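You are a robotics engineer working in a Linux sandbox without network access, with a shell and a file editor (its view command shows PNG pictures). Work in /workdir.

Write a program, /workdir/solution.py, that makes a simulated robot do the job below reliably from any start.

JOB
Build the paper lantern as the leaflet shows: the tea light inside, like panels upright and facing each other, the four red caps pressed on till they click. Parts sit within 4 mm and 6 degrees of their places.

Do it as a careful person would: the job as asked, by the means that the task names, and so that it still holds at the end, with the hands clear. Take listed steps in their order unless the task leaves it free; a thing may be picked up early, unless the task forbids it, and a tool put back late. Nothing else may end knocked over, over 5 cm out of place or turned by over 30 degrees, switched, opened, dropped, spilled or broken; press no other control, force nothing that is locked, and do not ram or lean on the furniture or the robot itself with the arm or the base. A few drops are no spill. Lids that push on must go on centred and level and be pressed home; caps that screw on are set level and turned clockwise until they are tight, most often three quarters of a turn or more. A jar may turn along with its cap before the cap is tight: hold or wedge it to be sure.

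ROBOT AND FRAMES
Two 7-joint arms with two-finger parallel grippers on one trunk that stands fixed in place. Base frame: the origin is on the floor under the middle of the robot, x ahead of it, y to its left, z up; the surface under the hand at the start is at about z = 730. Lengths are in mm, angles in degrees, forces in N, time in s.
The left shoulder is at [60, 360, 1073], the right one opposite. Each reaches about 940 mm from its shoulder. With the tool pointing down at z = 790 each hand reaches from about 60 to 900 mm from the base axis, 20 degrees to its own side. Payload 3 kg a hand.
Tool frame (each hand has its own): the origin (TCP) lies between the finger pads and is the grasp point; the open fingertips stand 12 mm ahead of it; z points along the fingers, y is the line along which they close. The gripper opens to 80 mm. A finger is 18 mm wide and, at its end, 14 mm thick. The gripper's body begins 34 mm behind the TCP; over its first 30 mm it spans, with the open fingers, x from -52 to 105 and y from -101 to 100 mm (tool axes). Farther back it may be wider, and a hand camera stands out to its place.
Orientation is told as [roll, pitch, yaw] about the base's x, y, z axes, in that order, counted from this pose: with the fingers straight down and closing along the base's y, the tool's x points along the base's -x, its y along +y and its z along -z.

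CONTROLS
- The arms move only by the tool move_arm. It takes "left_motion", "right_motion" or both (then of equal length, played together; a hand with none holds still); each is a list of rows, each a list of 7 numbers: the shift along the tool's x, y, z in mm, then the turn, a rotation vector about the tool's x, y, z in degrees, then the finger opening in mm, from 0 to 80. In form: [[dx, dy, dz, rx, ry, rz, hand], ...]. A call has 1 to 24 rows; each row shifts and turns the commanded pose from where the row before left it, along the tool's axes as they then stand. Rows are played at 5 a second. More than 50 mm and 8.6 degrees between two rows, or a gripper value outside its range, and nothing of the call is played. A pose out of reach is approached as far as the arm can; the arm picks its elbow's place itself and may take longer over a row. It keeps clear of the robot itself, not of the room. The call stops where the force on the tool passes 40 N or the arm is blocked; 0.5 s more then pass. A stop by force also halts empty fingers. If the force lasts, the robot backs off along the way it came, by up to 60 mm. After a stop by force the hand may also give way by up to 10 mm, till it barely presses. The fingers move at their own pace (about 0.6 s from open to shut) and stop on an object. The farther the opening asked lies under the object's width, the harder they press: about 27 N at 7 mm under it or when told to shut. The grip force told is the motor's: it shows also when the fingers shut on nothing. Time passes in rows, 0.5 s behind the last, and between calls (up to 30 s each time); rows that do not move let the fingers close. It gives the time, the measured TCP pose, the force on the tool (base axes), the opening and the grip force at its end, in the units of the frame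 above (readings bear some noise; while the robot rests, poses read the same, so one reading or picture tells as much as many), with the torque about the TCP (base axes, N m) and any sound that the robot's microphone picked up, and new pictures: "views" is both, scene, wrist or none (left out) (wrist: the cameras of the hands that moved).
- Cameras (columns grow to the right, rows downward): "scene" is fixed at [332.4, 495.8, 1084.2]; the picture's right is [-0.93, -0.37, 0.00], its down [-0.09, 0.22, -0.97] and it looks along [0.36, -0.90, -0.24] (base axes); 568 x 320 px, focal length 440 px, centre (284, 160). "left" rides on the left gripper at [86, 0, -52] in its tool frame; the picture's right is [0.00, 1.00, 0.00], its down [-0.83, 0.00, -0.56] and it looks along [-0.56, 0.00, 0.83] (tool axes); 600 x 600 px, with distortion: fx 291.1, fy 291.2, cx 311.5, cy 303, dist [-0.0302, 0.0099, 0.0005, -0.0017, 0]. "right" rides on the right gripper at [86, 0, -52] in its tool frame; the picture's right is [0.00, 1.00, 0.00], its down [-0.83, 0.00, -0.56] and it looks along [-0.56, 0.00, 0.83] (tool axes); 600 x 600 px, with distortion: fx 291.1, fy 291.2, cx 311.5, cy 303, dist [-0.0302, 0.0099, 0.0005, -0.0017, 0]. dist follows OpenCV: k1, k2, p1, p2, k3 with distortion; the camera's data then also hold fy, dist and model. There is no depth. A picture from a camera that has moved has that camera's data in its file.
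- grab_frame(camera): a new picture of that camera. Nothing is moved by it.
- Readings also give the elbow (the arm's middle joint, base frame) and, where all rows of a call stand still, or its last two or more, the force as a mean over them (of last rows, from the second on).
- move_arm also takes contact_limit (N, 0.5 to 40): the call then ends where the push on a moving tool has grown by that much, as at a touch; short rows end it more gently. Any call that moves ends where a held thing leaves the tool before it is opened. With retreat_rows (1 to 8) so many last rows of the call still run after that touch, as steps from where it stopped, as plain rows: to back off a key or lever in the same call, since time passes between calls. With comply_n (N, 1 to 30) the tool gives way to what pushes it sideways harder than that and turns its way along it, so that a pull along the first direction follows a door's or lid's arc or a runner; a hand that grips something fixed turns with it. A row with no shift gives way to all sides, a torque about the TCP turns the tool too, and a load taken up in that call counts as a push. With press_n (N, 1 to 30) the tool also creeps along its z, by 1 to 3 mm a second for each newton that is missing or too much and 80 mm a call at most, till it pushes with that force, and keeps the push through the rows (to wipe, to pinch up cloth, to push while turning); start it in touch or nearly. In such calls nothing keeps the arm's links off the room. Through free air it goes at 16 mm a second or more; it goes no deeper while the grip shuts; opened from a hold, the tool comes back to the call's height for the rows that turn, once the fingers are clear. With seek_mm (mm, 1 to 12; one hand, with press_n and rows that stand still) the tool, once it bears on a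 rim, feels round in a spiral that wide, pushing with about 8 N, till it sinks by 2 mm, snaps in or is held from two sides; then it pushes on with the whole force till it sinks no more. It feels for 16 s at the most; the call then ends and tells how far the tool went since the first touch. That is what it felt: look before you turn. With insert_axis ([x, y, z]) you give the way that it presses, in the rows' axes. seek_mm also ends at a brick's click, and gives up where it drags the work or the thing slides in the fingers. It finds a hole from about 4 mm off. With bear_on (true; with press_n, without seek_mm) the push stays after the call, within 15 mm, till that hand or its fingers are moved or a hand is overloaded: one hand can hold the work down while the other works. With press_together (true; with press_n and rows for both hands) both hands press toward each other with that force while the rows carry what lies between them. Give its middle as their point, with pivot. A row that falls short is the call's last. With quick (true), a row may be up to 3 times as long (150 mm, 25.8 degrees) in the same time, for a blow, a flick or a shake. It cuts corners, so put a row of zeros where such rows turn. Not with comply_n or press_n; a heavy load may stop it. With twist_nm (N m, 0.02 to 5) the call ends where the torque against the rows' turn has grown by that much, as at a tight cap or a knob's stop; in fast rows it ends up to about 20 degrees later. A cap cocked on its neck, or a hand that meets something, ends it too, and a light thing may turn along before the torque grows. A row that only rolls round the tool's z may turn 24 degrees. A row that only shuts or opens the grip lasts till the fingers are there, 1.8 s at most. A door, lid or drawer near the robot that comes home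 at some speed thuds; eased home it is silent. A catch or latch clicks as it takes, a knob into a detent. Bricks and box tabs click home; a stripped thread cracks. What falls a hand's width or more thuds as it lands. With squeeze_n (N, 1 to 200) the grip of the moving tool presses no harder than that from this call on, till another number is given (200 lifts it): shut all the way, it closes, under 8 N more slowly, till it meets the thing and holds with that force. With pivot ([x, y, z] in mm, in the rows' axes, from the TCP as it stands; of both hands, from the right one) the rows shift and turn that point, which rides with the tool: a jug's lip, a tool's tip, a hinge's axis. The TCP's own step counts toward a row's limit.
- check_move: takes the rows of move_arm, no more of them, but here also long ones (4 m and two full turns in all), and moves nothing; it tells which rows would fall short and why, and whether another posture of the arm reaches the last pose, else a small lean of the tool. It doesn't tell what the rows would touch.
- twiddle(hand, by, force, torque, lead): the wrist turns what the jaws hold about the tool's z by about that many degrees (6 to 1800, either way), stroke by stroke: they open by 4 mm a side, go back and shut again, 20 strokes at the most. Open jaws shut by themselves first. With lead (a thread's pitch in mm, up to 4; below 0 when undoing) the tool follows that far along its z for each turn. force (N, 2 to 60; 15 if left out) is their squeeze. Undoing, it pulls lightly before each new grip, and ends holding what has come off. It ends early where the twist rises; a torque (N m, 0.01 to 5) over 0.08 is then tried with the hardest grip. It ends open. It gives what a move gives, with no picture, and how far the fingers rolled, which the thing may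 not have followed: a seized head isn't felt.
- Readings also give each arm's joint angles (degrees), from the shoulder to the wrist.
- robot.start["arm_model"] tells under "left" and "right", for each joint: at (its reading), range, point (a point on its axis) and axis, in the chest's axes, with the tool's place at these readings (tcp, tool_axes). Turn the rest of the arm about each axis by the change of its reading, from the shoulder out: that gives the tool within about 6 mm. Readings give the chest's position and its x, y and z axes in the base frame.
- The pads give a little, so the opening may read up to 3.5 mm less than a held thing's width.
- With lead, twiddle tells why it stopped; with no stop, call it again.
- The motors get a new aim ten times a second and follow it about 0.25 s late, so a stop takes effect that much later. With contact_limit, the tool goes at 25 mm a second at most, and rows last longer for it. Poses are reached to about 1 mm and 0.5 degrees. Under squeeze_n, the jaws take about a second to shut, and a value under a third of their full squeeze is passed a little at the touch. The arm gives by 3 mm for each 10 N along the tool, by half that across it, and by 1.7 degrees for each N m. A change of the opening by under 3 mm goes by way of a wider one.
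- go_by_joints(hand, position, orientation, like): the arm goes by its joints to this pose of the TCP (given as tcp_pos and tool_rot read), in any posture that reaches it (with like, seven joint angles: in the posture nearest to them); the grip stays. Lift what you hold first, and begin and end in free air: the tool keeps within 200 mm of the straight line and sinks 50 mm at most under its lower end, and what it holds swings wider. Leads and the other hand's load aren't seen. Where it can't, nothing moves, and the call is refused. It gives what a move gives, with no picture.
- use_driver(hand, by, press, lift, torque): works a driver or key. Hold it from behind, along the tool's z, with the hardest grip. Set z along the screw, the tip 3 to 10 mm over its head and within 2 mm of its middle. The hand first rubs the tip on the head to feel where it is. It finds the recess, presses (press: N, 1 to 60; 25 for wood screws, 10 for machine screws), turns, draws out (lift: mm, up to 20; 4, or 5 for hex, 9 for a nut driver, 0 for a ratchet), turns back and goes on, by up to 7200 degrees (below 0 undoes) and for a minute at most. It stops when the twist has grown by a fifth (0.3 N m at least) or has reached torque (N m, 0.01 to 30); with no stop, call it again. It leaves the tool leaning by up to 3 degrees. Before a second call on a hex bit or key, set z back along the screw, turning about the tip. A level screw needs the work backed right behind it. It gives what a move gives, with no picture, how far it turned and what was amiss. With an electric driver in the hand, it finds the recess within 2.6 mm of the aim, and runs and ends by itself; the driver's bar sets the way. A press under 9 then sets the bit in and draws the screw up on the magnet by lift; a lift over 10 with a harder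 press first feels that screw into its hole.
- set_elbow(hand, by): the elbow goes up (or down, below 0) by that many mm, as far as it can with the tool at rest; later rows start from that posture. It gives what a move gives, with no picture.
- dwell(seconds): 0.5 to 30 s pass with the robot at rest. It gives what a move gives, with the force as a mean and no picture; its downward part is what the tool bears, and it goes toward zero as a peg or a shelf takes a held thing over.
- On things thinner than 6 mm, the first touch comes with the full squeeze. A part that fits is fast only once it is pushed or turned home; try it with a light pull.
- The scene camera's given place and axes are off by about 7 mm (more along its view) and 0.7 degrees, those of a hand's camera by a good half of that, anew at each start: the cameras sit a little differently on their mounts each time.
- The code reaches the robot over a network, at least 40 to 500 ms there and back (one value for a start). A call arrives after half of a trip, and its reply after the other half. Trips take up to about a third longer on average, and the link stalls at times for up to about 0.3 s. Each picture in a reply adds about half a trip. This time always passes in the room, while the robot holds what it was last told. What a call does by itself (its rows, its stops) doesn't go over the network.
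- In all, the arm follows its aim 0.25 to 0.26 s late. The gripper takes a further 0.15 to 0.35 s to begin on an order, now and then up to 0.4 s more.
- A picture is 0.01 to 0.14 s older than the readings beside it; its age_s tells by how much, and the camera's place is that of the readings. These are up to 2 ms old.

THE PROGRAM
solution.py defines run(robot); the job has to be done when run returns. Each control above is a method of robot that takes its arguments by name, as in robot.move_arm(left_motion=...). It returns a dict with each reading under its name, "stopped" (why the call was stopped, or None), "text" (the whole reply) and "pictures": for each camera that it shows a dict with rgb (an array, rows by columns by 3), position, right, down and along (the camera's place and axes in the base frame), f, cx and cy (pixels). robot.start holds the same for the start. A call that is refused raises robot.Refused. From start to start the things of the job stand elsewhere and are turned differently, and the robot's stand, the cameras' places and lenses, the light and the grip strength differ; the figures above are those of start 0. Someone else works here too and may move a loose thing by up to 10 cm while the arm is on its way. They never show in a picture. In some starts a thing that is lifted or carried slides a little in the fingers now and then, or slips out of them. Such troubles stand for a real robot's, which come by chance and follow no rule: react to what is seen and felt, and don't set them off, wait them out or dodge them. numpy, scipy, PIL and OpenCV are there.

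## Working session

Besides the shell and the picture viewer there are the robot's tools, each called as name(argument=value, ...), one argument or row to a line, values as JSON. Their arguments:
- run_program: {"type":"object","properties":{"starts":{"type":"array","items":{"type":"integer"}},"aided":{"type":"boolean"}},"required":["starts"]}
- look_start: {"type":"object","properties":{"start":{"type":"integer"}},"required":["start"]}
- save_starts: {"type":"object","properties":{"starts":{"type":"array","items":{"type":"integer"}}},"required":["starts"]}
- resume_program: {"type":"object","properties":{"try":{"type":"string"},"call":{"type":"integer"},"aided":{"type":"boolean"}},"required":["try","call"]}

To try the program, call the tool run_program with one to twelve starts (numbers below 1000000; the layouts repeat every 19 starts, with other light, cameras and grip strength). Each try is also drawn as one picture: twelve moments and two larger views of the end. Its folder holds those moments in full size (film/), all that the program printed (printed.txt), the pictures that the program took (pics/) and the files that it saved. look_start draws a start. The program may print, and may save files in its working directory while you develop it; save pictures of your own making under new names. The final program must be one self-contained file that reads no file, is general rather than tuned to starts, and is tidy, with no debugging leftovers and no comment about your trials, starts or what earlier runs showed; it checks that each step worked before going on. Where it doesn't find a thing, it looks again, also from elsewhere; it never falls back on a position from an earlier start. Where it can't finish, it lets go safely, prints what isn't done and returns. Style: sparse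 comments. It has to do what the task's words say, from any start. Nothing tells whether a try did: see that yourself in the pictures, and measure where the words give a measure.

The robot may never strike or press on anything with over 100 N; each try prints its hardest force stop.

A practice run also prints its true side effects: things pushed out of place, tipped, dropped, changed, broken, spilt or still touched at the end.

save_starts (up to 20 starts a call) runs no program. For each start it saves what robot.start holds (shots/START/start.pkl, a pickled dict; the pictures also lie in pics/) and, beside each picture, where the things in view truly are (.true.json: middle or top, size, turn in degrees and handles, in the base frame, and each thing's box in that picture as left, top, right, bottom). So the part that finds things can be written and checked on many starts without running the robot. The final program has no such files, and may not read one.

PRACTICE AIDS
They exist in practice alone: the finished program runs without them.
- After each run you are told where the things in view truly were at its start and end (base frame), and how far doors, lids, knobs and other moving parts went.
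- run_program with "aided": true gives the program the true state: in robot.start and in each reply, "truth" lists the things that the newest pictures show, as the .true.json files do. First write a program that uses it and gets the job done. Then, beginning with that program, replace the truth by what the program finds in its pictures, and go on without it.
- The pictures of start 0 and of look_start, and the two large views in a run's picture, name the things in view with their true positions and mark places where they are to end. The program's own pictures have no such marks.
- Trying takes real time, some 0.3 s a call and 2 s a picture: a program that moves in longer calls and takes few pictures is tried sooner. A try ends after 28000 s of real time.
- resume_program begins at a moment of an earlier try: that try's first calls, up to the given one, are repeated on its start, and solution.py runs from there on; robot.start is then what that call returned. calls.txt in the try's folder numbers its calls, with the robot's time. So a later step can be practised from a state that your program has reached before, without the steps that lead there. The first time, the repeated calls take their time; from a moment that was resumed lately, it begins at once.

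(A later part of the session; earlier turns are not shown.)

```bash
cd /workdir && ls -la . src tmp runs && wc -l src/* && cat build.py && cat src/a_geom.py src/b_models.py
```

```text
.:
total 96
drwxr-xr-x  8 agent agent  4096 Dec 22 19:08 .
drwxr-xr-x 22 root  root   4096 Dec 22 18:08 ..
-rw-r--r--  1 agent agent   344 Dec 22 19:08 build.py
drwxr-xr-x  2 agent agent  4096 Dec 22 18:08 pics
drwxr-xr-x 13 agent agent  4096 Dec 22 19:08 runs
drwxr-xr-x 21 agent agent  4096 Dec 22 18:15 shots
-rw-r--r--  1 agent agent 60301 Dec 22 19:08 solution.py
drwxr-xr-x  2 agent agent  4096 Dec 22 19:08 src
drwxr-xr-x  3 agent agent  4096 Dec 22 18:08 start0
drwxr-xr-x  2 agent agent  4096 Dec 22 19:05 tmp

runs:
total 52
drwxr-xr-x 13 agent agent 4096 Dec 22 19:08 .
drwxr-xr-x  8 agent agent 4096 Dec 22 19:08 ..
drwxr-xr-x  4 agent agent 4096 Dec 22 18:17 002_start1
drwxr-xr-x  4 agent agent 4096 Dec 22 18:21 003_start1
drwxr-xr-x  4 agent agent 4096 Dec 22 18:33 004_start1
drwxr-xr-x  4 agent agent 4096 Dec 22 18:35 005_start0
drwxr-xr-x  4 agent agent 4096 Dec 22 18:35 005_start10
drwxr-xr-x  4 agent agent 4096 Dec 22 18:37 005_start2
drwxr-xr-x  4 agent agent 4096 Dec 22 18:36 005_start3
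drwxr-xr-x  4 agent agent 4096 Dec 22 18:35 005_start5
drwxr-xr-x  4 agent agent 4096 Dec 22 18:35 005_start7
drwxr-xr-x  4 agent agent 4096 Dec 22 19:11 006_start1
drwxr-xr-x  4 agent agent 4096 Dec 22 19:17 006_start7

src:
total 80
drwxr-xr-x 2 agent agent  4096 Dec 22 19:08 .
drwxr-xr-x 8 agent agent  4096 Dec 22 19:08 ..
-rw-r--r-- 1 agent agent  5453 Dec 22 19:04 a_geom.py
-rw-r--r-- 1 agent agent  6047 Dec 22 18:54 b_models.py
-rw-r--r-- 1 agent agent 12031 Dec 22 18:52 c_vision.py
-rw-r--r-- 1 agent agent  7489 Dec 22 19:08 d_arm.py
-rw-r--r-- 1 agent agent  4277 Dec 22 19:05 e_plan.py
-rw-r--r-- 1 agent agent 11337 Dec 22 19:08 f_job.py
-rw-r--r-- 1 agent agent  9704 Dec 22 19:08 g_build.py
-rw-r--r-- 1 agent agent  3963 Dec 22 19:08 z_dev.py

tmp:
total 4120
drwxr-xr-x 2 agent agent    4096 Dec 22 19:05 .
drwxr-xr-x 8 agent agent    4096 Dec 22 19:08 ..
-rw-r--r-- 1 agent agent 1395196 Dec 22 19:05 a.png
-rw-r--r-- 1 agent agent 2728719 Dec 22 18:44 b.png
-rw-r--r-- 1 agent agent    3026 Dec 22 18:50 cal.pkl
-rw-r--r-- 1 agent agent    2634 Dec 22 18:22 cal1.py
-rw-r--r-- 1 agent agent    1582 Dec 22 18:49 col.py
-rw-r--r-- 1 agent agent    1932 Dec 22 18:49 dev.py
-rw-r--r-- 1 agent agent    2028 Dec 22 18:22 geo.py
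-rw-r--r-- 1 agent agent    1513 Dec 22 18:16 lib0.py
-rw-r--r-- 1 agent agent    2108 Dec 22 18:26 lib1.py
-rw-r--r-- 1 agent agent     636 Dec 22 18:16 list.py
-rw-r--r-- 1 agent agent     567 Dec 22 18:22 m2.py
-rw-r--r-- 1 agent agent    1568 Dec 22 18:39 m3.py
-rw-r--r-- 1 agent agent     969 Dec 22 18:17 mont.py
-rw-r--r-- 1 agent agent     176 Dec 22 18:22 off1.npy
-rw-r--r-- 1 agent agent    1157 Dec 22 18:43 t1.py
-rw-r--r-- 1 agent agent    1101 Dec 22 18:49 t2.py
-rw-r--r-- 1 agent agent    1911 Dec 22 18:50 t3.py
-rw-r--r-- 1 agent agent     879 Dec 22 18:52 t4.py
-rw-r--r-- 1 agent agent    1957 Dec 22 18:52 t5.py
-rw-r--r-- 1 agent agent    1829 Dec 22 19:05 t6.py
-rw-r--r-- 1 agent agent    1383 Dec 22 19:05 t7.py
-rw-r--r-- 1 agent agent    1020 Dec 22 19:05 t8.py
  185 src/a_geom.py
  133 src/b_models.py
  267 src/c_vision.py
  177 src/d_arm.py
   97 src/e_plan.py
  217 src/f_job.py
  190 src/g_build.py
  108 src/z_dev.py
 1374 total
import glob,sys
dev=len(sys.argv)<2 or sys.argv[1]!='final'
s=''.join(open(f).read() for f in sorted(glob.glob('/workdir/src/[a-%s]_*.py'%('z' if dev else 'y'))))
if not dev: s=''.join(l for l in s.splitlines(True) if not l.rstrip().endswith('#D'))
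compile(s,'s','exec'); open('/workdir/solution.py','w').write(s); print(s.count('\n'),'lines')
"""Builds the paper lantern: tea light, posts, blossom panels, wave panels, top frame, caps.

Poses are 4x4 matrices in the robot's base frame, in mm and degrees. Each part is found
by fitting an edge model of it to the hand cameras' pictures, before and after each move.
"""
import collections
import copy
import functools
import itertools
import math

import cv2
import numpy as np
from scipy.ndimage import gaussian_filter1d
from scipy.optimize import least_squares
from scipy.spatial.transform import Rotation

UP = np.array([0.0, 0.0, 1.0])
CORNERS = ((1, -1), (1, 1), (-1, -1), (-1, 1))

PITCH = 52.0
BASE_HALF, BASE_HEIGHT = 72.0, 26.0
POST_BODY, TENON, PIN = 110.0, 20.0, 17.0
PANEL_HALF, PANEL_HEIGHT = 47.0, 109.0
FRAME_HALF, FRAME_INNER, FRAME_THICK = 66.0, 40.0, 8.0
BOARD_THICK = 9.0


class Trouble(Exception):
    """A step did not work out."""


# ---------------------------------------------------------------- geometry

def at(x=0.0, y=0.0, z=0.0):
    T = np.eye(4)
    T[:3, 3] = x, y, z
    return T


def spin(vector):
    T = np.eye(4)
    T[:3, :3] = cv2.Rodrigues(np.radians(np.asarray(vector, float)))[0]
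    return T


def rx(a):
    return spin((a, 0, 0))


def ry(a):
    return spin((0, a, 0))


def rz(a):
    return spin((0, 0, a))


def inv(T):
    out = np.eye(4)
    out[:3, :3] = T[:3, :3].T
    out[:3, 3] = -T[:3, :3].T @ T[:3, 3]
    return out


def carry(T, points):
    return np.asarray(points, float) @ T[:3, :3].T + T[:3, 3]


def step(x):
    return at(*x[:3]) @ spin(x[3:6])


def turn_of(T):
    return Rotation.from_matrix(T[:3, :3]).as_rotvec(degrees=True)


def norm(v):
    return float(np.linalg.norm(v))


def unit(v):
    v = np.asarray(v, float)
    return v / (np.linalg.norm(v, axis=-1, keepdims=True) + 1e-30)


def wrap(a, period=360.0):
    return (a + period / 2) % period - period / 2


def heading(v):
    return math.degrees(math.atan2(v[1], v[0]))


def lean(T):
    return math.degrees(math.acos(np.clip(T[2, 2], -1, 1)))


def span(limit, pace):
    n = int(round(limit / pace))
    return np.arange(-n, n + 1) * float(pace)


def down(yaw=0.0, tilt=0.0):
    """Fingers down. The camera rides toward yaw + 180; a positive tilt raises it."""
    return rz(yaw) @ ry(180 + tilt)


def box(x, y, z, T=None):
    lo, hi = np.array([x, y, z], float).T
    middle = at(*(lo + hi) / 2)
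    return (middle if T is None else T @ middle), np.abs(hi - lo) / 2


def moved(T, boxes):
    return [(T @ B, half) for B, half in boxes]


def distances(points, boxes):
    """Each point's distance to the nearest box, below zero inside one."""
    least = np.full(len(points), 1e3)
    for B, half in boxes:
        q = np.abs((points - B[:3, 3]) @ B[:3, :3]) - half
        least = np.minimum(least, np.linalg.norm(np.maximum(q, 0), axis=1) + np.minimum(q.max(1), 0))
    return least


def clearance(these, those, enough=30.0):
    """The least gap between two lists of boxes, up to `enough`, by their separating axes."""
    if not these or not those:
        return enough
    (A, a), (B, b) = (map(np.array, zip(*boxes)) for boxes in (these, those))
    reach_a, reach_b = (np.einsum("nij,nj->ni", np.abs(T[:, :3, :3]), half) for T, half in ((A, a), (B, b)))
    i, j = np.nonzero((np.abs(A[:, None, :3, 3] - B[:, :3, 3]) - reach_a[:, None] - reach_b).max(2) < enough)
    if not len(i):
        return enough
    Ra, Rb = A[i, :3, :3], B[j, :3, :3]
    u, v = Ra.transpose(0, 2, 1), Rb.transpose(0, 2, 1)
    axes = np.concatenate([u, v, unit(np.cross(u[:, :, None], v[:, None]).reshape(-1, 9, 3) + 1e-9)], 1)
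    gaps = (np.abs(axes @ (A[i, :3, 3] - B[j, :3, 3])[..., None])
            - np.abs(axes @ Ra) @ a[i, :, None] - np.abs(axes @ Rb) @ b[j, :, None])
    return min(enough, float(gaps.max(1).min()))


def hidden(eye, points, boxes, grow=0.0, short=0.0):
    """Which points lie behind or in a box as seen from the eye, ignoring the last `short` mm."""
    out = np.zeros(len(points), bool)
    end = 1 - short / np.linalg.norm(points - eye, axis=1)
    for B, half in boxes:
        o = (eye - B[:3, 3]) @ B[:3, :3]
        d = (points - eye) @ B[:3, :3]
        d = np.where(np.abs(d) < 1e-9, 1e-9, d)
        a, b = (-half - grow - o) / d, (half + grow - o) / d
        near, far = np.minimum(a, b).max(1), np.maximum(a, b).min(1)
        out |= (near < far) & (far > 0) & (near < end)
    return out


def skin(boxes, pace):
    points = []
    for B, half in boxes:
        axes = [np.linspace(-h, h, int(math.ceil(2 * h / pace)) + 1) for h in half]
        grid = np.stack(np.meshgrid(*axes), -1).reshape(-1, 3)
        points.append(carry(B, grid[(np.abs(grid) >= half - 1e-6).any(1)]))
    return np.vstack(points)


@functools.lru_cache(64)
def finger_boxes(gap):
    out = []
    for s in (-1, 1):
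        g = gap / 2
        out += [box((-9, 9), (s * g, s * (g + 14)), (-5, 12)),
                box((-10, 10), (s * (g + 8), s * (g + 20)), (-14, -5)),
                box((-11, 11), (s * (g + 11), s * (g + 26)), (-34, -14))]
    return out


PALM = [box((-21, 21), (-101, 101), (-60, -34)), box((-28, 28), (-101, 101), (-125, -60)),
        box((-52, -28), (-17, 17), (-85, -45))]
HAND = PALM + [box((-13, 13), (-18, 18), (-25, 0), at(86, 0, -52) @ ry(-34)),
               box((28, 80), (-7, 7), (-96, -64)),
               box((-44, 44), (-44, 44), (-260, -125)),
               box((-28, 28), (-90, 90), (-150, -125))]
PADDED_HAND = [(B, half + 2) for B, half in HAND]


# ---------------------------------------------------------------- the parts

class Shape:
    """Points on a part's edges, each with its direction and the two faces that meet there."""

    def __init__(self, solids, middle, colour):
        self.solids, self.middle, self.colour = solids, np.array(middle, float), colour
        self.screens = []
        self.rows = []

    def edge(self, a, b, n1, n2, pace=4.0, drawn=False):
        """A drawn edge shows whenever a face of it does, any other only as an outline."""
        a, b = np.array(a, float), np.array(b, float)
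        count = max(1, int(round(norm(b - a) / pace)))
        for s in (np.arange(count) + 0.5) / count:
            self.rows.append([*(a + s * (b - a)), *unit(b - a), *unit(n1), *unit(n2), drawn])

    def square(self, a, b, n1, n2, pace=4.0, drawn=False, turns=(0, 90, 180, 270), centre=(0, 0, 0)):
        for angle in turns:
            R = rz(angle)[:3, :3]
            self.edge(R @ a + centre, R @ b + centre, R @ n1, R @ n2, pace, drawn)

    def lathe(self, profile, pace, drawn=(), facets=32, foot=True):
        """A round body from (radius, height) pairs, bottom to top. Without a foot it grows out of something."""
        def point(i, angle):
            return (profile[i][0] * math.cos(angle), profile[i][0] * math.sin(angle), profile[i][1])

        def normal(i, angle):
            if i < 0 or i >= len(profile) - 1:
                return UP if i >= 0 else -UP
            dr, dz = np.subtract(profile[i + 1], profile[i])
            return (dz * math.cos(angle), dz * math.sin(angle), -dr)

        half = math.pi / facets
        for a, i in itertools.product(np.arange(facets) * 2 * half, range(len(profile))):
            if i or foot:
                self.edge(point(i, a - half), point(i, a + half), normal(i - 1, a), normal(i, a), pace, i in drawn)
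            if i < len(profile) - 1:
                self.edge(point(i, a), point(i + 1, a), normal(i, a - half), normal(i, a + half), pace)

    def done(self):
        rows = np.array(self.rows)
        self.points, self.along, self.n1, self.n2 = (rows[:, i:i + 3] for i in (0, 3, 6, 9))
        self.drawn = rows[:, 12] > 0
        self.skin = skin(self.solids, 8.0)
        return self


def make_base():
    w = BASE_HALF
    s = Shape([box((-w, w), (-w, w), (-BASE_HEIGHT, 0)), box((-24, 24), (-24, 24), (0, 7))], (0, 0, -3), "brown")
    s.square((w, 3 - w, 0), (w, w - 3, 0), (1, 0, 0), UP, 7.0)
    for sx, sy in CORNERS:
        s.square((6.15, -4.5, 0), (6.15, 4.5, 0), UP, UP, 2.0, True, centre=(sx * PITCH, sy * PITCH, 0))
    return s.done()


def make_post():
    top = POST_BODY
    s = Shape([box((-10, 10), (-10, 10), (0, top)), box((-3, 3), (-3, 3), (top, top + PIN)),
               box((-5.6, 5.6), (-5.6, 5.6), (-TENON, 0))], (0, 0, 55), "brown")
    s.screens = s.solids[:1]
    X = (1, 0, 0)
    s.square((10, 10, 2), (10, 10, top - 2), X, (0, 1, 0), 7.0)
    s.square((5.6, 5.6, 4 - TENON), (5.6, 5.6, -2), X, (0, 1, 0), 3.0)
    for side in (-1, 1):
        s.square((10, 2.6 * side, 3), (10, 2.6 * side, top - 8), X, X, 12.0, True)
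        s.square((10, 5.4 * side, top), (10, 9.4 * side, top), X, UP, 1.0, True)
        s.square((10, 3.4 * side, 0), (10, 9.2 * side, 0), X, -UP, 0.8)
    s.lathe([(3, top + 3), (3, top + PIN - 4), (1, top + PIN)], 1.2, facets=16, foot=False)
    return s.done()


def make_panel():
    w, h = PANEL_HALF, PANEL_HEIGHT
    s = Shape([box((-w, w), (-2, 2), (0, h))], (0, 0, h / 2), "white")
    X, Y = np.eye(3)[:2]
    for side in (-1, 1):
        both = dict(turns=(0, 180))
        s.square((w, 2 * side, 2), (w, 2 * side, h - 2), X, side * Y, 5.0, **both)
        s.square((2 - w, 2, h * (side > 0)), (w - 2, 2, h * (side > 0)), Y, side * UP, 5.0, **both)
        s.square((w, -1.2, h * (side > 0)), (w, 1.2, h * (side > 0)), X, side * UP, 0.4, **both)
    return s.done()


def make_frame():
    w, i, h = FRAME_HALF, FRAME_INNER, FRAME_THICK
    bars = [box((i, w), (-w, w), (0, h), rz(a)) for a in (0, 90, 180, 270)]
    s = Shape(bars, (0, 0, h / 2), "brown")
    s.screens = bars
    for z, face in ((0, -UP), (h, UP)):
        s.square((w, 3 - w, z), (w, w - 3, z), (1, 0, 0), face, 7.0)
        s.square((i, 3 - i, z), (i, i - 3, z), (-1, 0, 0), face, 7.0)
    for sx, sy in CORNERS:
        s.square((3.8, -0.5, h), (3.8, 0.5, h), UP, UP, 1.0, True, range(0, 360, 30), (sx * PITCH, sy * PITCH, 0))
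    return s.done()


def round_solid(radius, height):
    return [box((-0.924 * radius, 0.924 * radius), (-0.383 * radius, 0.383 * radius), (0, height), rz(a))
            for a in (0, 45, 90, 135)]


def make_light():
    s = Shape(round_solid(19, 19.5) + [box((-4, 4), (-4, 4), (19, 36))], (0, 0, 10), "white")
    s.screens = round_solid(18.4, 19)
    s.lathe([(18.9, 0), (18.9, 18.2), (18.3, 19.5)], 2.0, drawn=(1,))
    s.lathe([(4.1, 22), (4.35, 25), (3.45, 29), (1.8, 33), (0.5, 35.2)], 2.5, facets=12, foot=False)
    return s.done()


def make_cap():
    s = Shape(round_solid(9, 18), (0, 0, 9), "red")
    s.lathe([(8.6, 0), (8.6, 11.5), (8.2, 14.5), (6.7, 16.6), (2.5, 18)], 1.5)
    return s.done()


SHAPES = dict(base=make_base(), post=make_post(), panel=make_panel(), frame=make_frame(),
              light=make_light(), cap=make_cap())

# The board with its racks and leaflet, in the base's frame: origin on top of the base, leaflet toward +x.
BOARD = box((-200, 335), (-355, 355), (-BASE_HEIGHT - BOARD_THICK, -BASE_HEIGHT))
TABLE = box((-900, 900), (-1200, 1200), (-200, -BASE_HEIGHT - BOARD_THICK))
POST_SLOTS = [at(-108 + 52 * k, 145, -6) for k in range(4)]
PANEL_SLOTS = [at(-125 + 58 * k, 265, -BASE_HEIGHT) @ rz(90) for k in range(4)]
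FRAME_SLOT = at(-30, -260, -14)
FIXTURES = [BOARD, TABLE,
            box((-130, 70), (128, 162), (-BASE_HEIGHT, -6)),
            *(box((-55, 55), (-8, 8), (0, 12), slot) for slot in PANEL_SLOTS),
            *(box((-76, 76), (24 * s, 32 * s), (-12, 0), FRAME_SLOT) for s in (-1, 1)),
            box((0, 60), (-212, 212), (-8, 310), at(138, 0, -21) @ ry(30))]
```

```bash
cd /workdir && cat src/c_vision.py src/d_arm.py
```

```text
# ---------------------------------------------------------------- vision

# Tests on log(red / green), log(blue / green) and green, once the camera's tint is taken off.
COLOURS = dict(
    brown=lambda u, v, g: (u - v > 0.2) & (u < 0.55) & (v > -0.45) & (g < 112),
    red=lambda u, v, g: u > 0.55,
    white=lambda u, v, g: (u - v > -0.07) & (u - v < 0.2) & (g > 135),
    blue=lambda u, v, g: v - u > 0.42,
)
BOARD_CHROMA = np.array([-0.095, 0.085])


def camera_pose(picture):
    u, _, v = np.linalg.svd(np.array([picture["right"], picture["down"], picture["along"]], float).T)
    T = at(*picture["position"])
    T[:3, :3] = u @ v
    return T


def sample(image, uv):
    flat = uv.reshape(-1, 2).astype(np.float32)
    count = len(flat)
    flat = np.pad(flat, ((0, -count % 1024), (0, 0))).reshape(-1, 1024, 2)
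    out = cv2.remap(image, flat, None, cv2.INTER_LINEAR, borderMode=cv2.BORDER_CONSTANT)
    return out.reshape(-1, *image.shape[2:])[:count].reshape(*uv.shape[:-1], *image.shape[2:])


class View:
    """A picture, its camera's pose and the solids that block its sight."""

    def __init__(self, picture, offset, tint, blocks):
        self.rgb = np.ascontiguousarray(picture["rgb"][..., :3], np.float32)
        self.tint = tint
        self.told = camera_pose(picture)
        self.eye = self.told @ offset
        self.focal = np.array([picture["f"], picture.get("fy", picture["f"])], float)
        self.centre = np.array([picture["cx"], picture["cy"]], float)
        self.dist = np.array(picture.get("dist", np.zeros(5)), float)
        self.blocks = blocks
        self.tensors = {}

    def within(self, frame, blocks=()):
        """The same picture told in another frame, with more things in the way."""
        other = copy.copy(self)
        other.eye = inv(frame) @ self.eye
        other.blocks = moved(inv(frame), self.blocks + list(blocks))
        return other

    def project(self, points):
        q = (points - self.eye[:3, 3]) @ self.eye[:3, :3]
        depth = np.maximum(q[..., 2], 1e-3)
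        x, y = np.clip(q[..., 0] / depth, -1.9, 1.9), np.clip(q[..., 1] / depth, -1.9, 1.9)
        k1, k2, p1, p2, k3 = self.dist
        r2 = x * x + y * y
        g = 1 + r2 * (k1 + r2 * (k2 + r2 * k3))
        bent = np.stack([x * g + 2 * p1 * x * y + p2 * (r2 + 2 * x * x),
                         y * g + 2 * p2 * x * y + p1 * (r2 + 2 * y * y)], -1)
        return bent * self.focal + self.centre

    def rays(self, uv):
        K = np.array([[self.focal[0], 0, self.centre[0]], [0, self.focal[1], self.centre[1]], [0, 0, 1]])
        flat = cv2.undistortPoints(np.array(uv, float).reshape(-1, 1, 2), K, self.dist).reshape(-1, 2)
        return unit(np.c_[flat, np.ones(len(flat))] @ self.eye[:3, :3].T)

    def on_level(self, uv, z):
        d = self.rays(uv)
        return self.eye[:3, 3] + d * ((z - self.eye[2, 3]) / np.minimum(d[:, 2], -1e-3))[:, None]

    def sees(self, points, grow=0.7, short=2.5):
        uv = self.project(points)
        inside = (uv > 4).all(1) & (uv < np.array(self.rgb.shape[1::-1]) - 5).all(1)
        ahead = (points - self.eye[:3, 3]) @ self.eye[:3, 2] > 15
        return inside & ahead & ~hidden(self.eye[:3, 3], points, self.blocks, grow, short)

    def chroma(self):
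        logs = np.log(cv2.GaussianBlur(self.rgb, (0, 0), 0.8) + 6)
        return logs[..., (0, 2)] - logs[..., 1:2]

    def mask(self, colour):
        u, v = np.moveaxis(self.chroma() - self.tint, 2, 0)
        return COLOURS[colour](u, v, self.rgb[..., 1]).astype(np.float32)

    def tensor(self, blur):
        """Squared colour gradients relative to the brightness, as xx, xy, yy."""
        if blur not in self.tensors:
            soft = cv2.GaussianBlur(self.rgb, (0, 0), 0.8)
            level = soft.mean(2, keepdims=True) + 40
            gx, gy = (cv2.Sobel(soft, -1, a, 1 - a) / (8 * level) for a in (1, 0))
            J = np.dstack([(gx * gx).sum(2), (gx * gy).sum(2), (gy * gy).sum(2)])
            J /= (J[..., :1] + J[..., 2:]) + 0.04 ** 2
            self.tensors[blur] = cv2.GaussianBlur(J, (0, 0), blur)
        return self.tensors[blur]


def outline(shape, T, view):
    """Indices of the edge points that show in the view."""
    eye = carry(inv(T), view.eye[:3, 3])
    to_eye = unit(eye - shape.points)
    a, b = (to_eye * shape.n1).sum(1), (to_eye * shape.n2).sum(1)
    index = np.flatnonzero((a * b < 0) | (shape.drawn & (np.minimum(a, b) > 0.12)))
    points = shape.points[index]
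    return index[view.sees(carry(T, points)) & ~hidden(eye, points, shape.screens, -0.2, 0.5)]


def normals(view, points, along):
    uv = view.project(points)
    t = unit(view.project(points + 0.2 * along) - uv)
    return uv, np.stack([t[..., 1], -t[..., 0]], -1)


def match(shape, T, view, reach):
    """For each shown edge point, the nearest strong picture edge across it."""
    index = outline(shape, T, view)
    if not len(index):
        return index, np.zeros((0, 2)), np.zeros((0, 2)), 0
    uv, n = normals(view, carry(T, shape.points[index]), shape.along[index] @ T[:3, :3].T)
    s = span(reach + 3, 0.5)
    line = uv[:, None] + n[:, None] * s[:, None]
    t = n[:, None, ::-1] * (1, -1)
    colour = sum(sample(view.rgb, line + k * t) for k in (-0.8, 0, 0.8)) / 3
    slope = np.linalg.norm(gaussian_filter1d(colour, 1.3, axis=1, order=1), axis=2) * 2
    left, mid, right = slope[:, 4:-6], slope[:, 5:-5], slope[:, 6:-4]
    strength = mid / (colour.mean(2)[:, 5:-5] + 40)
    peak = (mid >= left) & (mid > right) & (strength > 0.025)
    worth = peak * np.sqrt(strength) * np.exp(-0.5 * (s[5:-5] / reach) ** 2)
    pick = np.arange(len(uv)), worth.argmax(1)
    shift = s[5:-5][pick[1]] + 0.25 * (left - right)[pick] / np.minimum((left - 2 * mid + right)[pick], -1e-6)
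    found = worth[pick] > 0
    return index[found], (uv + n * shift[:, None])[found], n[found], len(index)


def misfit(shape, T, view, matches):
    index, uv, n, _ = matches
    return ((view.project(carry(T, shape.points[index])) - uv) * n).sum(1)


def agreement(shape, T, views):
    """The share of the shown edge points that lie on a picture edge, and their number."""
    hits = shown = 0
    for view in views:
        matches = match(shape, T, view, 1.5)
        hits += np.exp(-0.5 * (misfit(shape, T, view, matches) / 0.8) ** 2).sum()
        shown += matches[3]
    return hits / max(shown, 25), shown


def refine(shape, T, views, pivot, spread, reaches=(3.5, 2.5, 1.5, 1.5)):
    """Fits the pose by steps in the pivot's axes, each held back by its spread (0 locks it)."""
    spread = np.array(spread, float)
    free = np.flatnonzero(spread)
    rest = inv(pivot) @ T
    x = np.zeros(6)
    for reach in reaches:
        matched = [match(shape, pivot @ step(x) @ rest, view, reach) for view in views]

        def errors(x):
            T = pivot @ step(x) @ rest
            return np.concatenate([misfit(shape, T, v, m) for v, m in zip(views, matched)])

        for _ in range(3):
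            r = errors(x)
            J = np.stack([(errors(x + 0.01 * np.eye(6)[i]) - r) / 0.01 for i in free], 1)
            w = 1 / (1 + (r / (0.35 * reach)) ** 2) ** 2
            prior = 1 / spread[free] ** 2
            x[free] -= np.linalg.solve(J.T @ (J * w[:, None]) + np.diag(prior), J.T @ (w * r) + prior * x[free])
    return pivot @ step(x) @ rest


def scores(shape, T, views, poses, blur):
    """How well picture edges run along the outline at each pose near T."""
    total, count = np.zeros(len(poses)), 0
    for view in views:
        index = outline(shape, T, view)
        index = index[::1 + len(index) // 130]
        if not len(index):
            continue
        count += len(index)
        for i in range(0, len(poses), 1500):
            R = poses[i:i + 1500, :3, :3].transpose(0, 2, 1)
            uv, n = normals(view, shape.points[index] @ R + poses[i:i + 1500, None, :3, 3], shape.along[index] @ R)
            J = sample(view.tensor(blur), uv)
            across = J[..., 0] * n[..., 0] ** 2 + 2 * J[..., 1] * n[..., 0] * n[..., 1] + J[..., 2] * n[..., 1] ** 2
            total[i:i + 1500] += (2 * across - J[..., 0] - J[..., 2]).sum(1)
    return total / max(count, 25)


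def locate(shape, T, views, pivot, grid, spread, tries=5):
    """Searches a grid of steps {axis: values} round T, then fits. Gives pose and agreement."""
    steps = np.zeros((int(np.prod([len(v) for v in grid.values()])), 6))
    steps[:, list(grid)] = list(itertools.product(*grid.values()))
    moves = np.tile(np.eye(4), (len(steps), 1, 1))
    moves[:, :3, :3] = Rotation.from_rotvec(steps[:, 3:], degrees=True).as_matrix()
    moves[:, :3, 3] = steps[:, :3]
    poses = pivot @ moves @ inv(pivot) @ T
    pace = np.ones(6)
    for axis, values in grid.items():
        pace[axis] = values[1] - values[0] if len(values) > 1 else 1
    pixels = max(v.focal[0] / norm(carry(T, shape.middle) - v.eye[:3, 3]) for v in views) * pace[min(grid)]
    score = scores(shape, T, views, poses, float(np.clip(round(pixels * 0.8) / 2, 0.5, 3)))
    best = (T, 0.0)
    for _ in range(tries):
        i = score.argmax()
        if score[i] <= 0:
            break
        score[(np.abs(steps - steps[i]) <= 2.1 * pace).all(1)] = -1
        fitted = refine(shape, poses[i], views, pivot @ at(*steps[i, :3]), spread)
        quality = agreement(shape, fitted, views)[0]
        if quality > best[1]:
            best = (fitted, quality)
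    return best


def calibrate(views, base, base_known):
    """The camera's true place on its mount and the base's pose, from several views of the base."""
    shape = SHAPES["base"]
    grid = {0: span(11, 1), 1: span(11, 1), 5: span(3, 1)}
    poses = [locate(shape, base, [view], base, grid, (5, 5, 6, 0.7, 0.7, 2))[0] for view in views]
    spread = np.array([6, 6, 6, 0.7, 0.7, 0.7] + [0.02 if base_known else 30] * 4)
    x = np.zeros(10)

    def placed(x):
        for view in views:
            view.eye = view.told @ step(x[:6])
        return base @ at(*x[6:9]) @ rz(x[9])

    for reach in (1.5, 3.0, 1.5, 1.5):
        matched = [match(shape, T, view, reach) for T, view in zip(poses, views)]

        def errors(x):
            T = placed(x)
            return np.concatenate([misfit(shape, T, v, m) for v, m in zip(views, matched)] + [0.5 * x / spread])

        x = least_squares(errors, x, loss="soft_l1", f_scale=0.5).x
        x = least_squares(errors, x, loss="cauchy", f_scale=0.5).x
        poses = [placed(x)] * len(views)
    return step(x[:6]), poses[0], [agreement(shape, poses[0], [view])[0] for view in views]


def spots(shape, rest, yaws, views, level, area, pace=3.0):
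    """Poses, best first, at which the part's footprint covers its colour. `level` gives its middle's z."""
    xs, ys = np.arange(*area[0], pace), np.arange(*area[1], pace)
    grid = np.stack(np.meshgrid(xs, ys, indexing="ij"), -1).reshape(-1, 2)
    grid = np.c_[grid, level(grid)]
    hits, looks = np.zeros((2, len(grid)), np.float32)
    for view in views:
        seen = view.sees(grid, 2.0)
        looks += seen
        hits += seen * sample(view.mask(shape.colour), view.project(grid))
    hits, looks = hits.reshape(len(xs), -1), looks.reshape(len(xs), -1)
    ticks = span(np.abs(shape.skin - shape.middle).max() * 1.42 + 12, pace)
    plane = np.stack(np.meshgrid(ticks, ticks, [0.0], indexing="ij"), -1).reshape(-1, 3)
    turns = [rz(yaw) @ rest @ at(*-shape.middle) for yaw in yaws]
    maps = []
    for T in turns:
        d = distances(plane, moved(T, shape.solids)).reshape(len(ticks), -1)
        shares = []
        for kernel in (d < -1, (d > 3) & (d < 11)):
            kernel = kernel.astype(np.float32)
            shares.append(cv2.filter2D(hits, -1, kernel) / np.maximum(cv2.filter2D(looks, -1, kernel), 0.8 * kernel.sum()))
        maps.append(shares[0] - shares[1])
    score, which = np.max(maps, 0).ravel(), np.argmax(maps, 0).ravel()
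    while score.max() > 0.25:
        i = score.argmax()
        yield at(*grid[i]) @ turns[which[i]]
        score[np.linalg.norm(grid - grid[i], axis=1) < 18] = 0


# ---------------------------------------------------------------- the arms

WRIST, WRIST_OFFSET, ARM_REACH, ROLL_RANGE = 207.0, 88.0, 700.0, 148.0


def raised(T, height):
    return at(0, 0, height) @ T


def tool_lean(T):
    return 180 - lean(T)


def room(T, solids, opening, load=(), enough=30.0):
    """The least gap that the hand, its fingers and its load leave at pose T."""
    return clearance(moved(T, [*PADDED_HAND, *finger_boxes(opening), *load]), solids, enough)


class Arm:
    def __init__(self, robot, state, side):
        self.robot, self.state, self.side = robot, state, side
        self.sign = 1 if side == "left" else -1
        self.shoulder = np.add(state["arm_model"][side]["point"][0], state["chest position"])
        self.read_pose()
        self.mount = inv(self.pose) @ camera_pose(state["pictures"][side])
        self.offset, self.tint = np.eye(4), np.zeros(2)
        self.opening = 80.0
        self.load = self.hold = None

    def read(self, name):
        return self.state[f"{self.side}_{name}"]

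    def read_pose(self):
        self.pose = at(*self.read("tcp_pos"))
        self.pose[:3, :3] = Rotation.from_euler("xyz", self.read("tool_rot"), degrees=True).as_matrix() * (-1, 1, -1)

    @property
    def gap(self):
        return float(np.clip(self.read("finger_gap"), 0, 80))

    def solids(self):
        return moved(self.pose, HAND + finger_boxes(self.gap))

    def look(self):
        picture = self.robot.grab_frame(camera=self.side)["pictures"][self.side]
        self.pose = camera_pose(picture) @ inv(self.mount)
        return View(picture, self.offset, self.tint, moved(self.pose, PALM + finger_boxes(self.gap)))

    def correct(self, view):
        view.eye, view.tint = view.told @ self.offset, self.tint
        return view

    def facing(self, point, yaw, tilt, distance, aside=0.0, below=0.0):
        """The tool pose from which the camera has the point at that place before it."""
        T = down(yaw, tilt)
        return at(*(point - carry(T @ self.mount, (aside, -below, distance)))) @ T

    def split(self, T):
        """A tool pose as position, swing off the vertical, and yaw counted within the wrist's range."""
        axis = np.cross(-UP, T[:3, 2])
        swing = unit(axis) * tool_lean(T)
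        middle = self.middle_yaw(T)
        return np.r_[T[:3, 3], swing[:2], middle + wrap(heading(-(spin(-swing) @ T)[:3, 0]) - middle)]

    def middle_yaw(self, T):
        return heading(T[:3, 3] - self.shoulder) - 45 * self.sign

    def spare_reach(self, T):
        d = T[:3, 3] - WRIST * T[:3, 2] - self.shoulder
        along = d @ T[:3, 2]
        return ARM_REACH - math.hypot(along, math.sqrt(max(d @ d - along ** 2, 0)) - WRIST_OFFSET)

    def reaches(self, T):
        return self.spare_reach(T) >= 0 and abs(self.split(T)[5] - self.middle_yaw(T)) <= ROLL_RANGE

    def drawn_in(self, T):
        inward = unit((self.shoulder - T[:3, 3]) * (1, 1, 0))
        return at(*inward * min(self.spare_reach(T), 0) * -1.15) @ T

    def between(self, a, b, pace, turn=8.0):
        a, b = self.split(a), self.split(b)
        d = b - a
        count = max(1, math.ceil(max(norm(d[:3]) / pace, (norm(d[3:5]) + abs(d[5])) / turn)))
        return [at(*v[:3]) @ spin((v[3], v[4], 0)) @ down(v[5]) for v in np.linspace(a, b, count + 1)[1:]]

    def rows(self, path, pace, turn=8.0, pause=1):
        out, last = [], self.pose
        for goal in path:
            for T in self.between(last, goal, pace, turn):
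                change = inv(last) @ T
                out.append([*map(float, change[:3, 3]), *map(float, turn_of(change)), self.opening])
                last = T
            out += self.still(pause)
        return out

    def still(self, count):
        return [[0.0] * 6 + [self.opening]] * count

    def can(self, path):
        rows = self.rows(path, 1000, 70, 0)[:24]
        try:
            return "fall short:" not in self.robot.check_move(**{self.side + "_motion": rows})["text"]
        except self.robot.Refused:
            return False

    def play(self, rows, **options):
        """Plays the rows and tells why they were stopped, if they were."""
        for i in range(0, len(rows), 24):
            try:
                self.state.update(self.robot.move_arm(**{self.side + "_motion": rows[i:i + 24]}, **options))
            except self.robot.Refused as refusal:
                raise Trouble(f"a move was refused: {refusal}")
            self.read_pose()
            if self.load:
                self.load.pose = self.pose @ self.hold
                if self.gap < self.load.width - 2.8 or "left the" in (self.state["stopped"] or ""):
                    part, self.load = self.load, None
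                    part.lost = True
                    raise Trouble(f"the {part.name} slipped out of the fingers")
            if self.state["stopped"]:
                return self.state["stopped"]
        return None

    def go(self, *path, pace=40.0, **options):
        return self.play(self.rows(path, pace), **options)

    def set_fingers(self, opening):
        self.opening = float(np.clip(opening, 0, 80))
        self.play(self.still(3))

    def align(self, goal, tip=(0, 0, 0), within=0.3):
        """Small yielding moves till the point `tip` of the tool is where the goal has it."""
        for attempt in range(8):
            error = carry(goal, tip) - carry(self.pose, tip)
            askew = norm(turn_of(inv(self.pose) @ goal)) > 0.6 + 0.15 * attempt
            if not askew and norm(error * (1, 1, 0.4)) < within + 0.03 * attempt:
                return True
            if askew or norm(error) > 8:
                self.go(goal, pace=8.0, contact_limit=8)
            else:
                self.play(self.rows([at(*error) @ self.pose], 4.0, pause=0), comply_n=5)
        return False

    def press(self, force, rows, **options):
        """Creeps straight down till it bears with that force."""
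        axis = [float(v) for v in -self.pose[2, :3]]
        return self.play(self.still(rows), press_n=force, insert_axis=axis, **options)

    def route(self, goal, solids, opening):
        """Up, across and down again, no higher than needed. None if there is no such way."""
        load = moved(self.hold, self.load.shape.solids) if self.load else ()
        opening = self.gap if self.load else max(self.gap, opening)
        start, choices = self.pose, []
        at_start, at_goal = (room(T, solids, opening, load) for T in (start, goal))

        def least(a, b, needed):
            gap = 30.0
            for T in self.between(a, b, 15, 8):
                gap = min(gap, room(T, solids, opening, load))
                if gap < needed:
                    break
            return gap

        for lift in (0, 20, 45, 70, 100, 130, 165, 200, 240):
            level = max(start[2, 3], goal[2, 3]) + lift
            a, b = (self.drawn_in(raised(T, level - T[2, 3])) for T in (start, goal))
            if least(start, a, -50) < min(at_start - 1.5, 3) or least(goal, b, -50) < min(at_goal - 1.5, 3):
                continue
            gap = min(least(a, b, 5), room(a, solids, opening, load))
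            path = [T for T, end in ((a, start), (b, goal)) if norm(T[:3, 3] - end[:3, 3]) > 3] + [goal]
            if gap >= 16 and self.can(path):
                return path
            if 5 <= gap < 16:
                choices.append((gap, path))
        return next((path for _, path in sorted(choices, key=lambda c: -c[0]) if self.can(path)), None)
```

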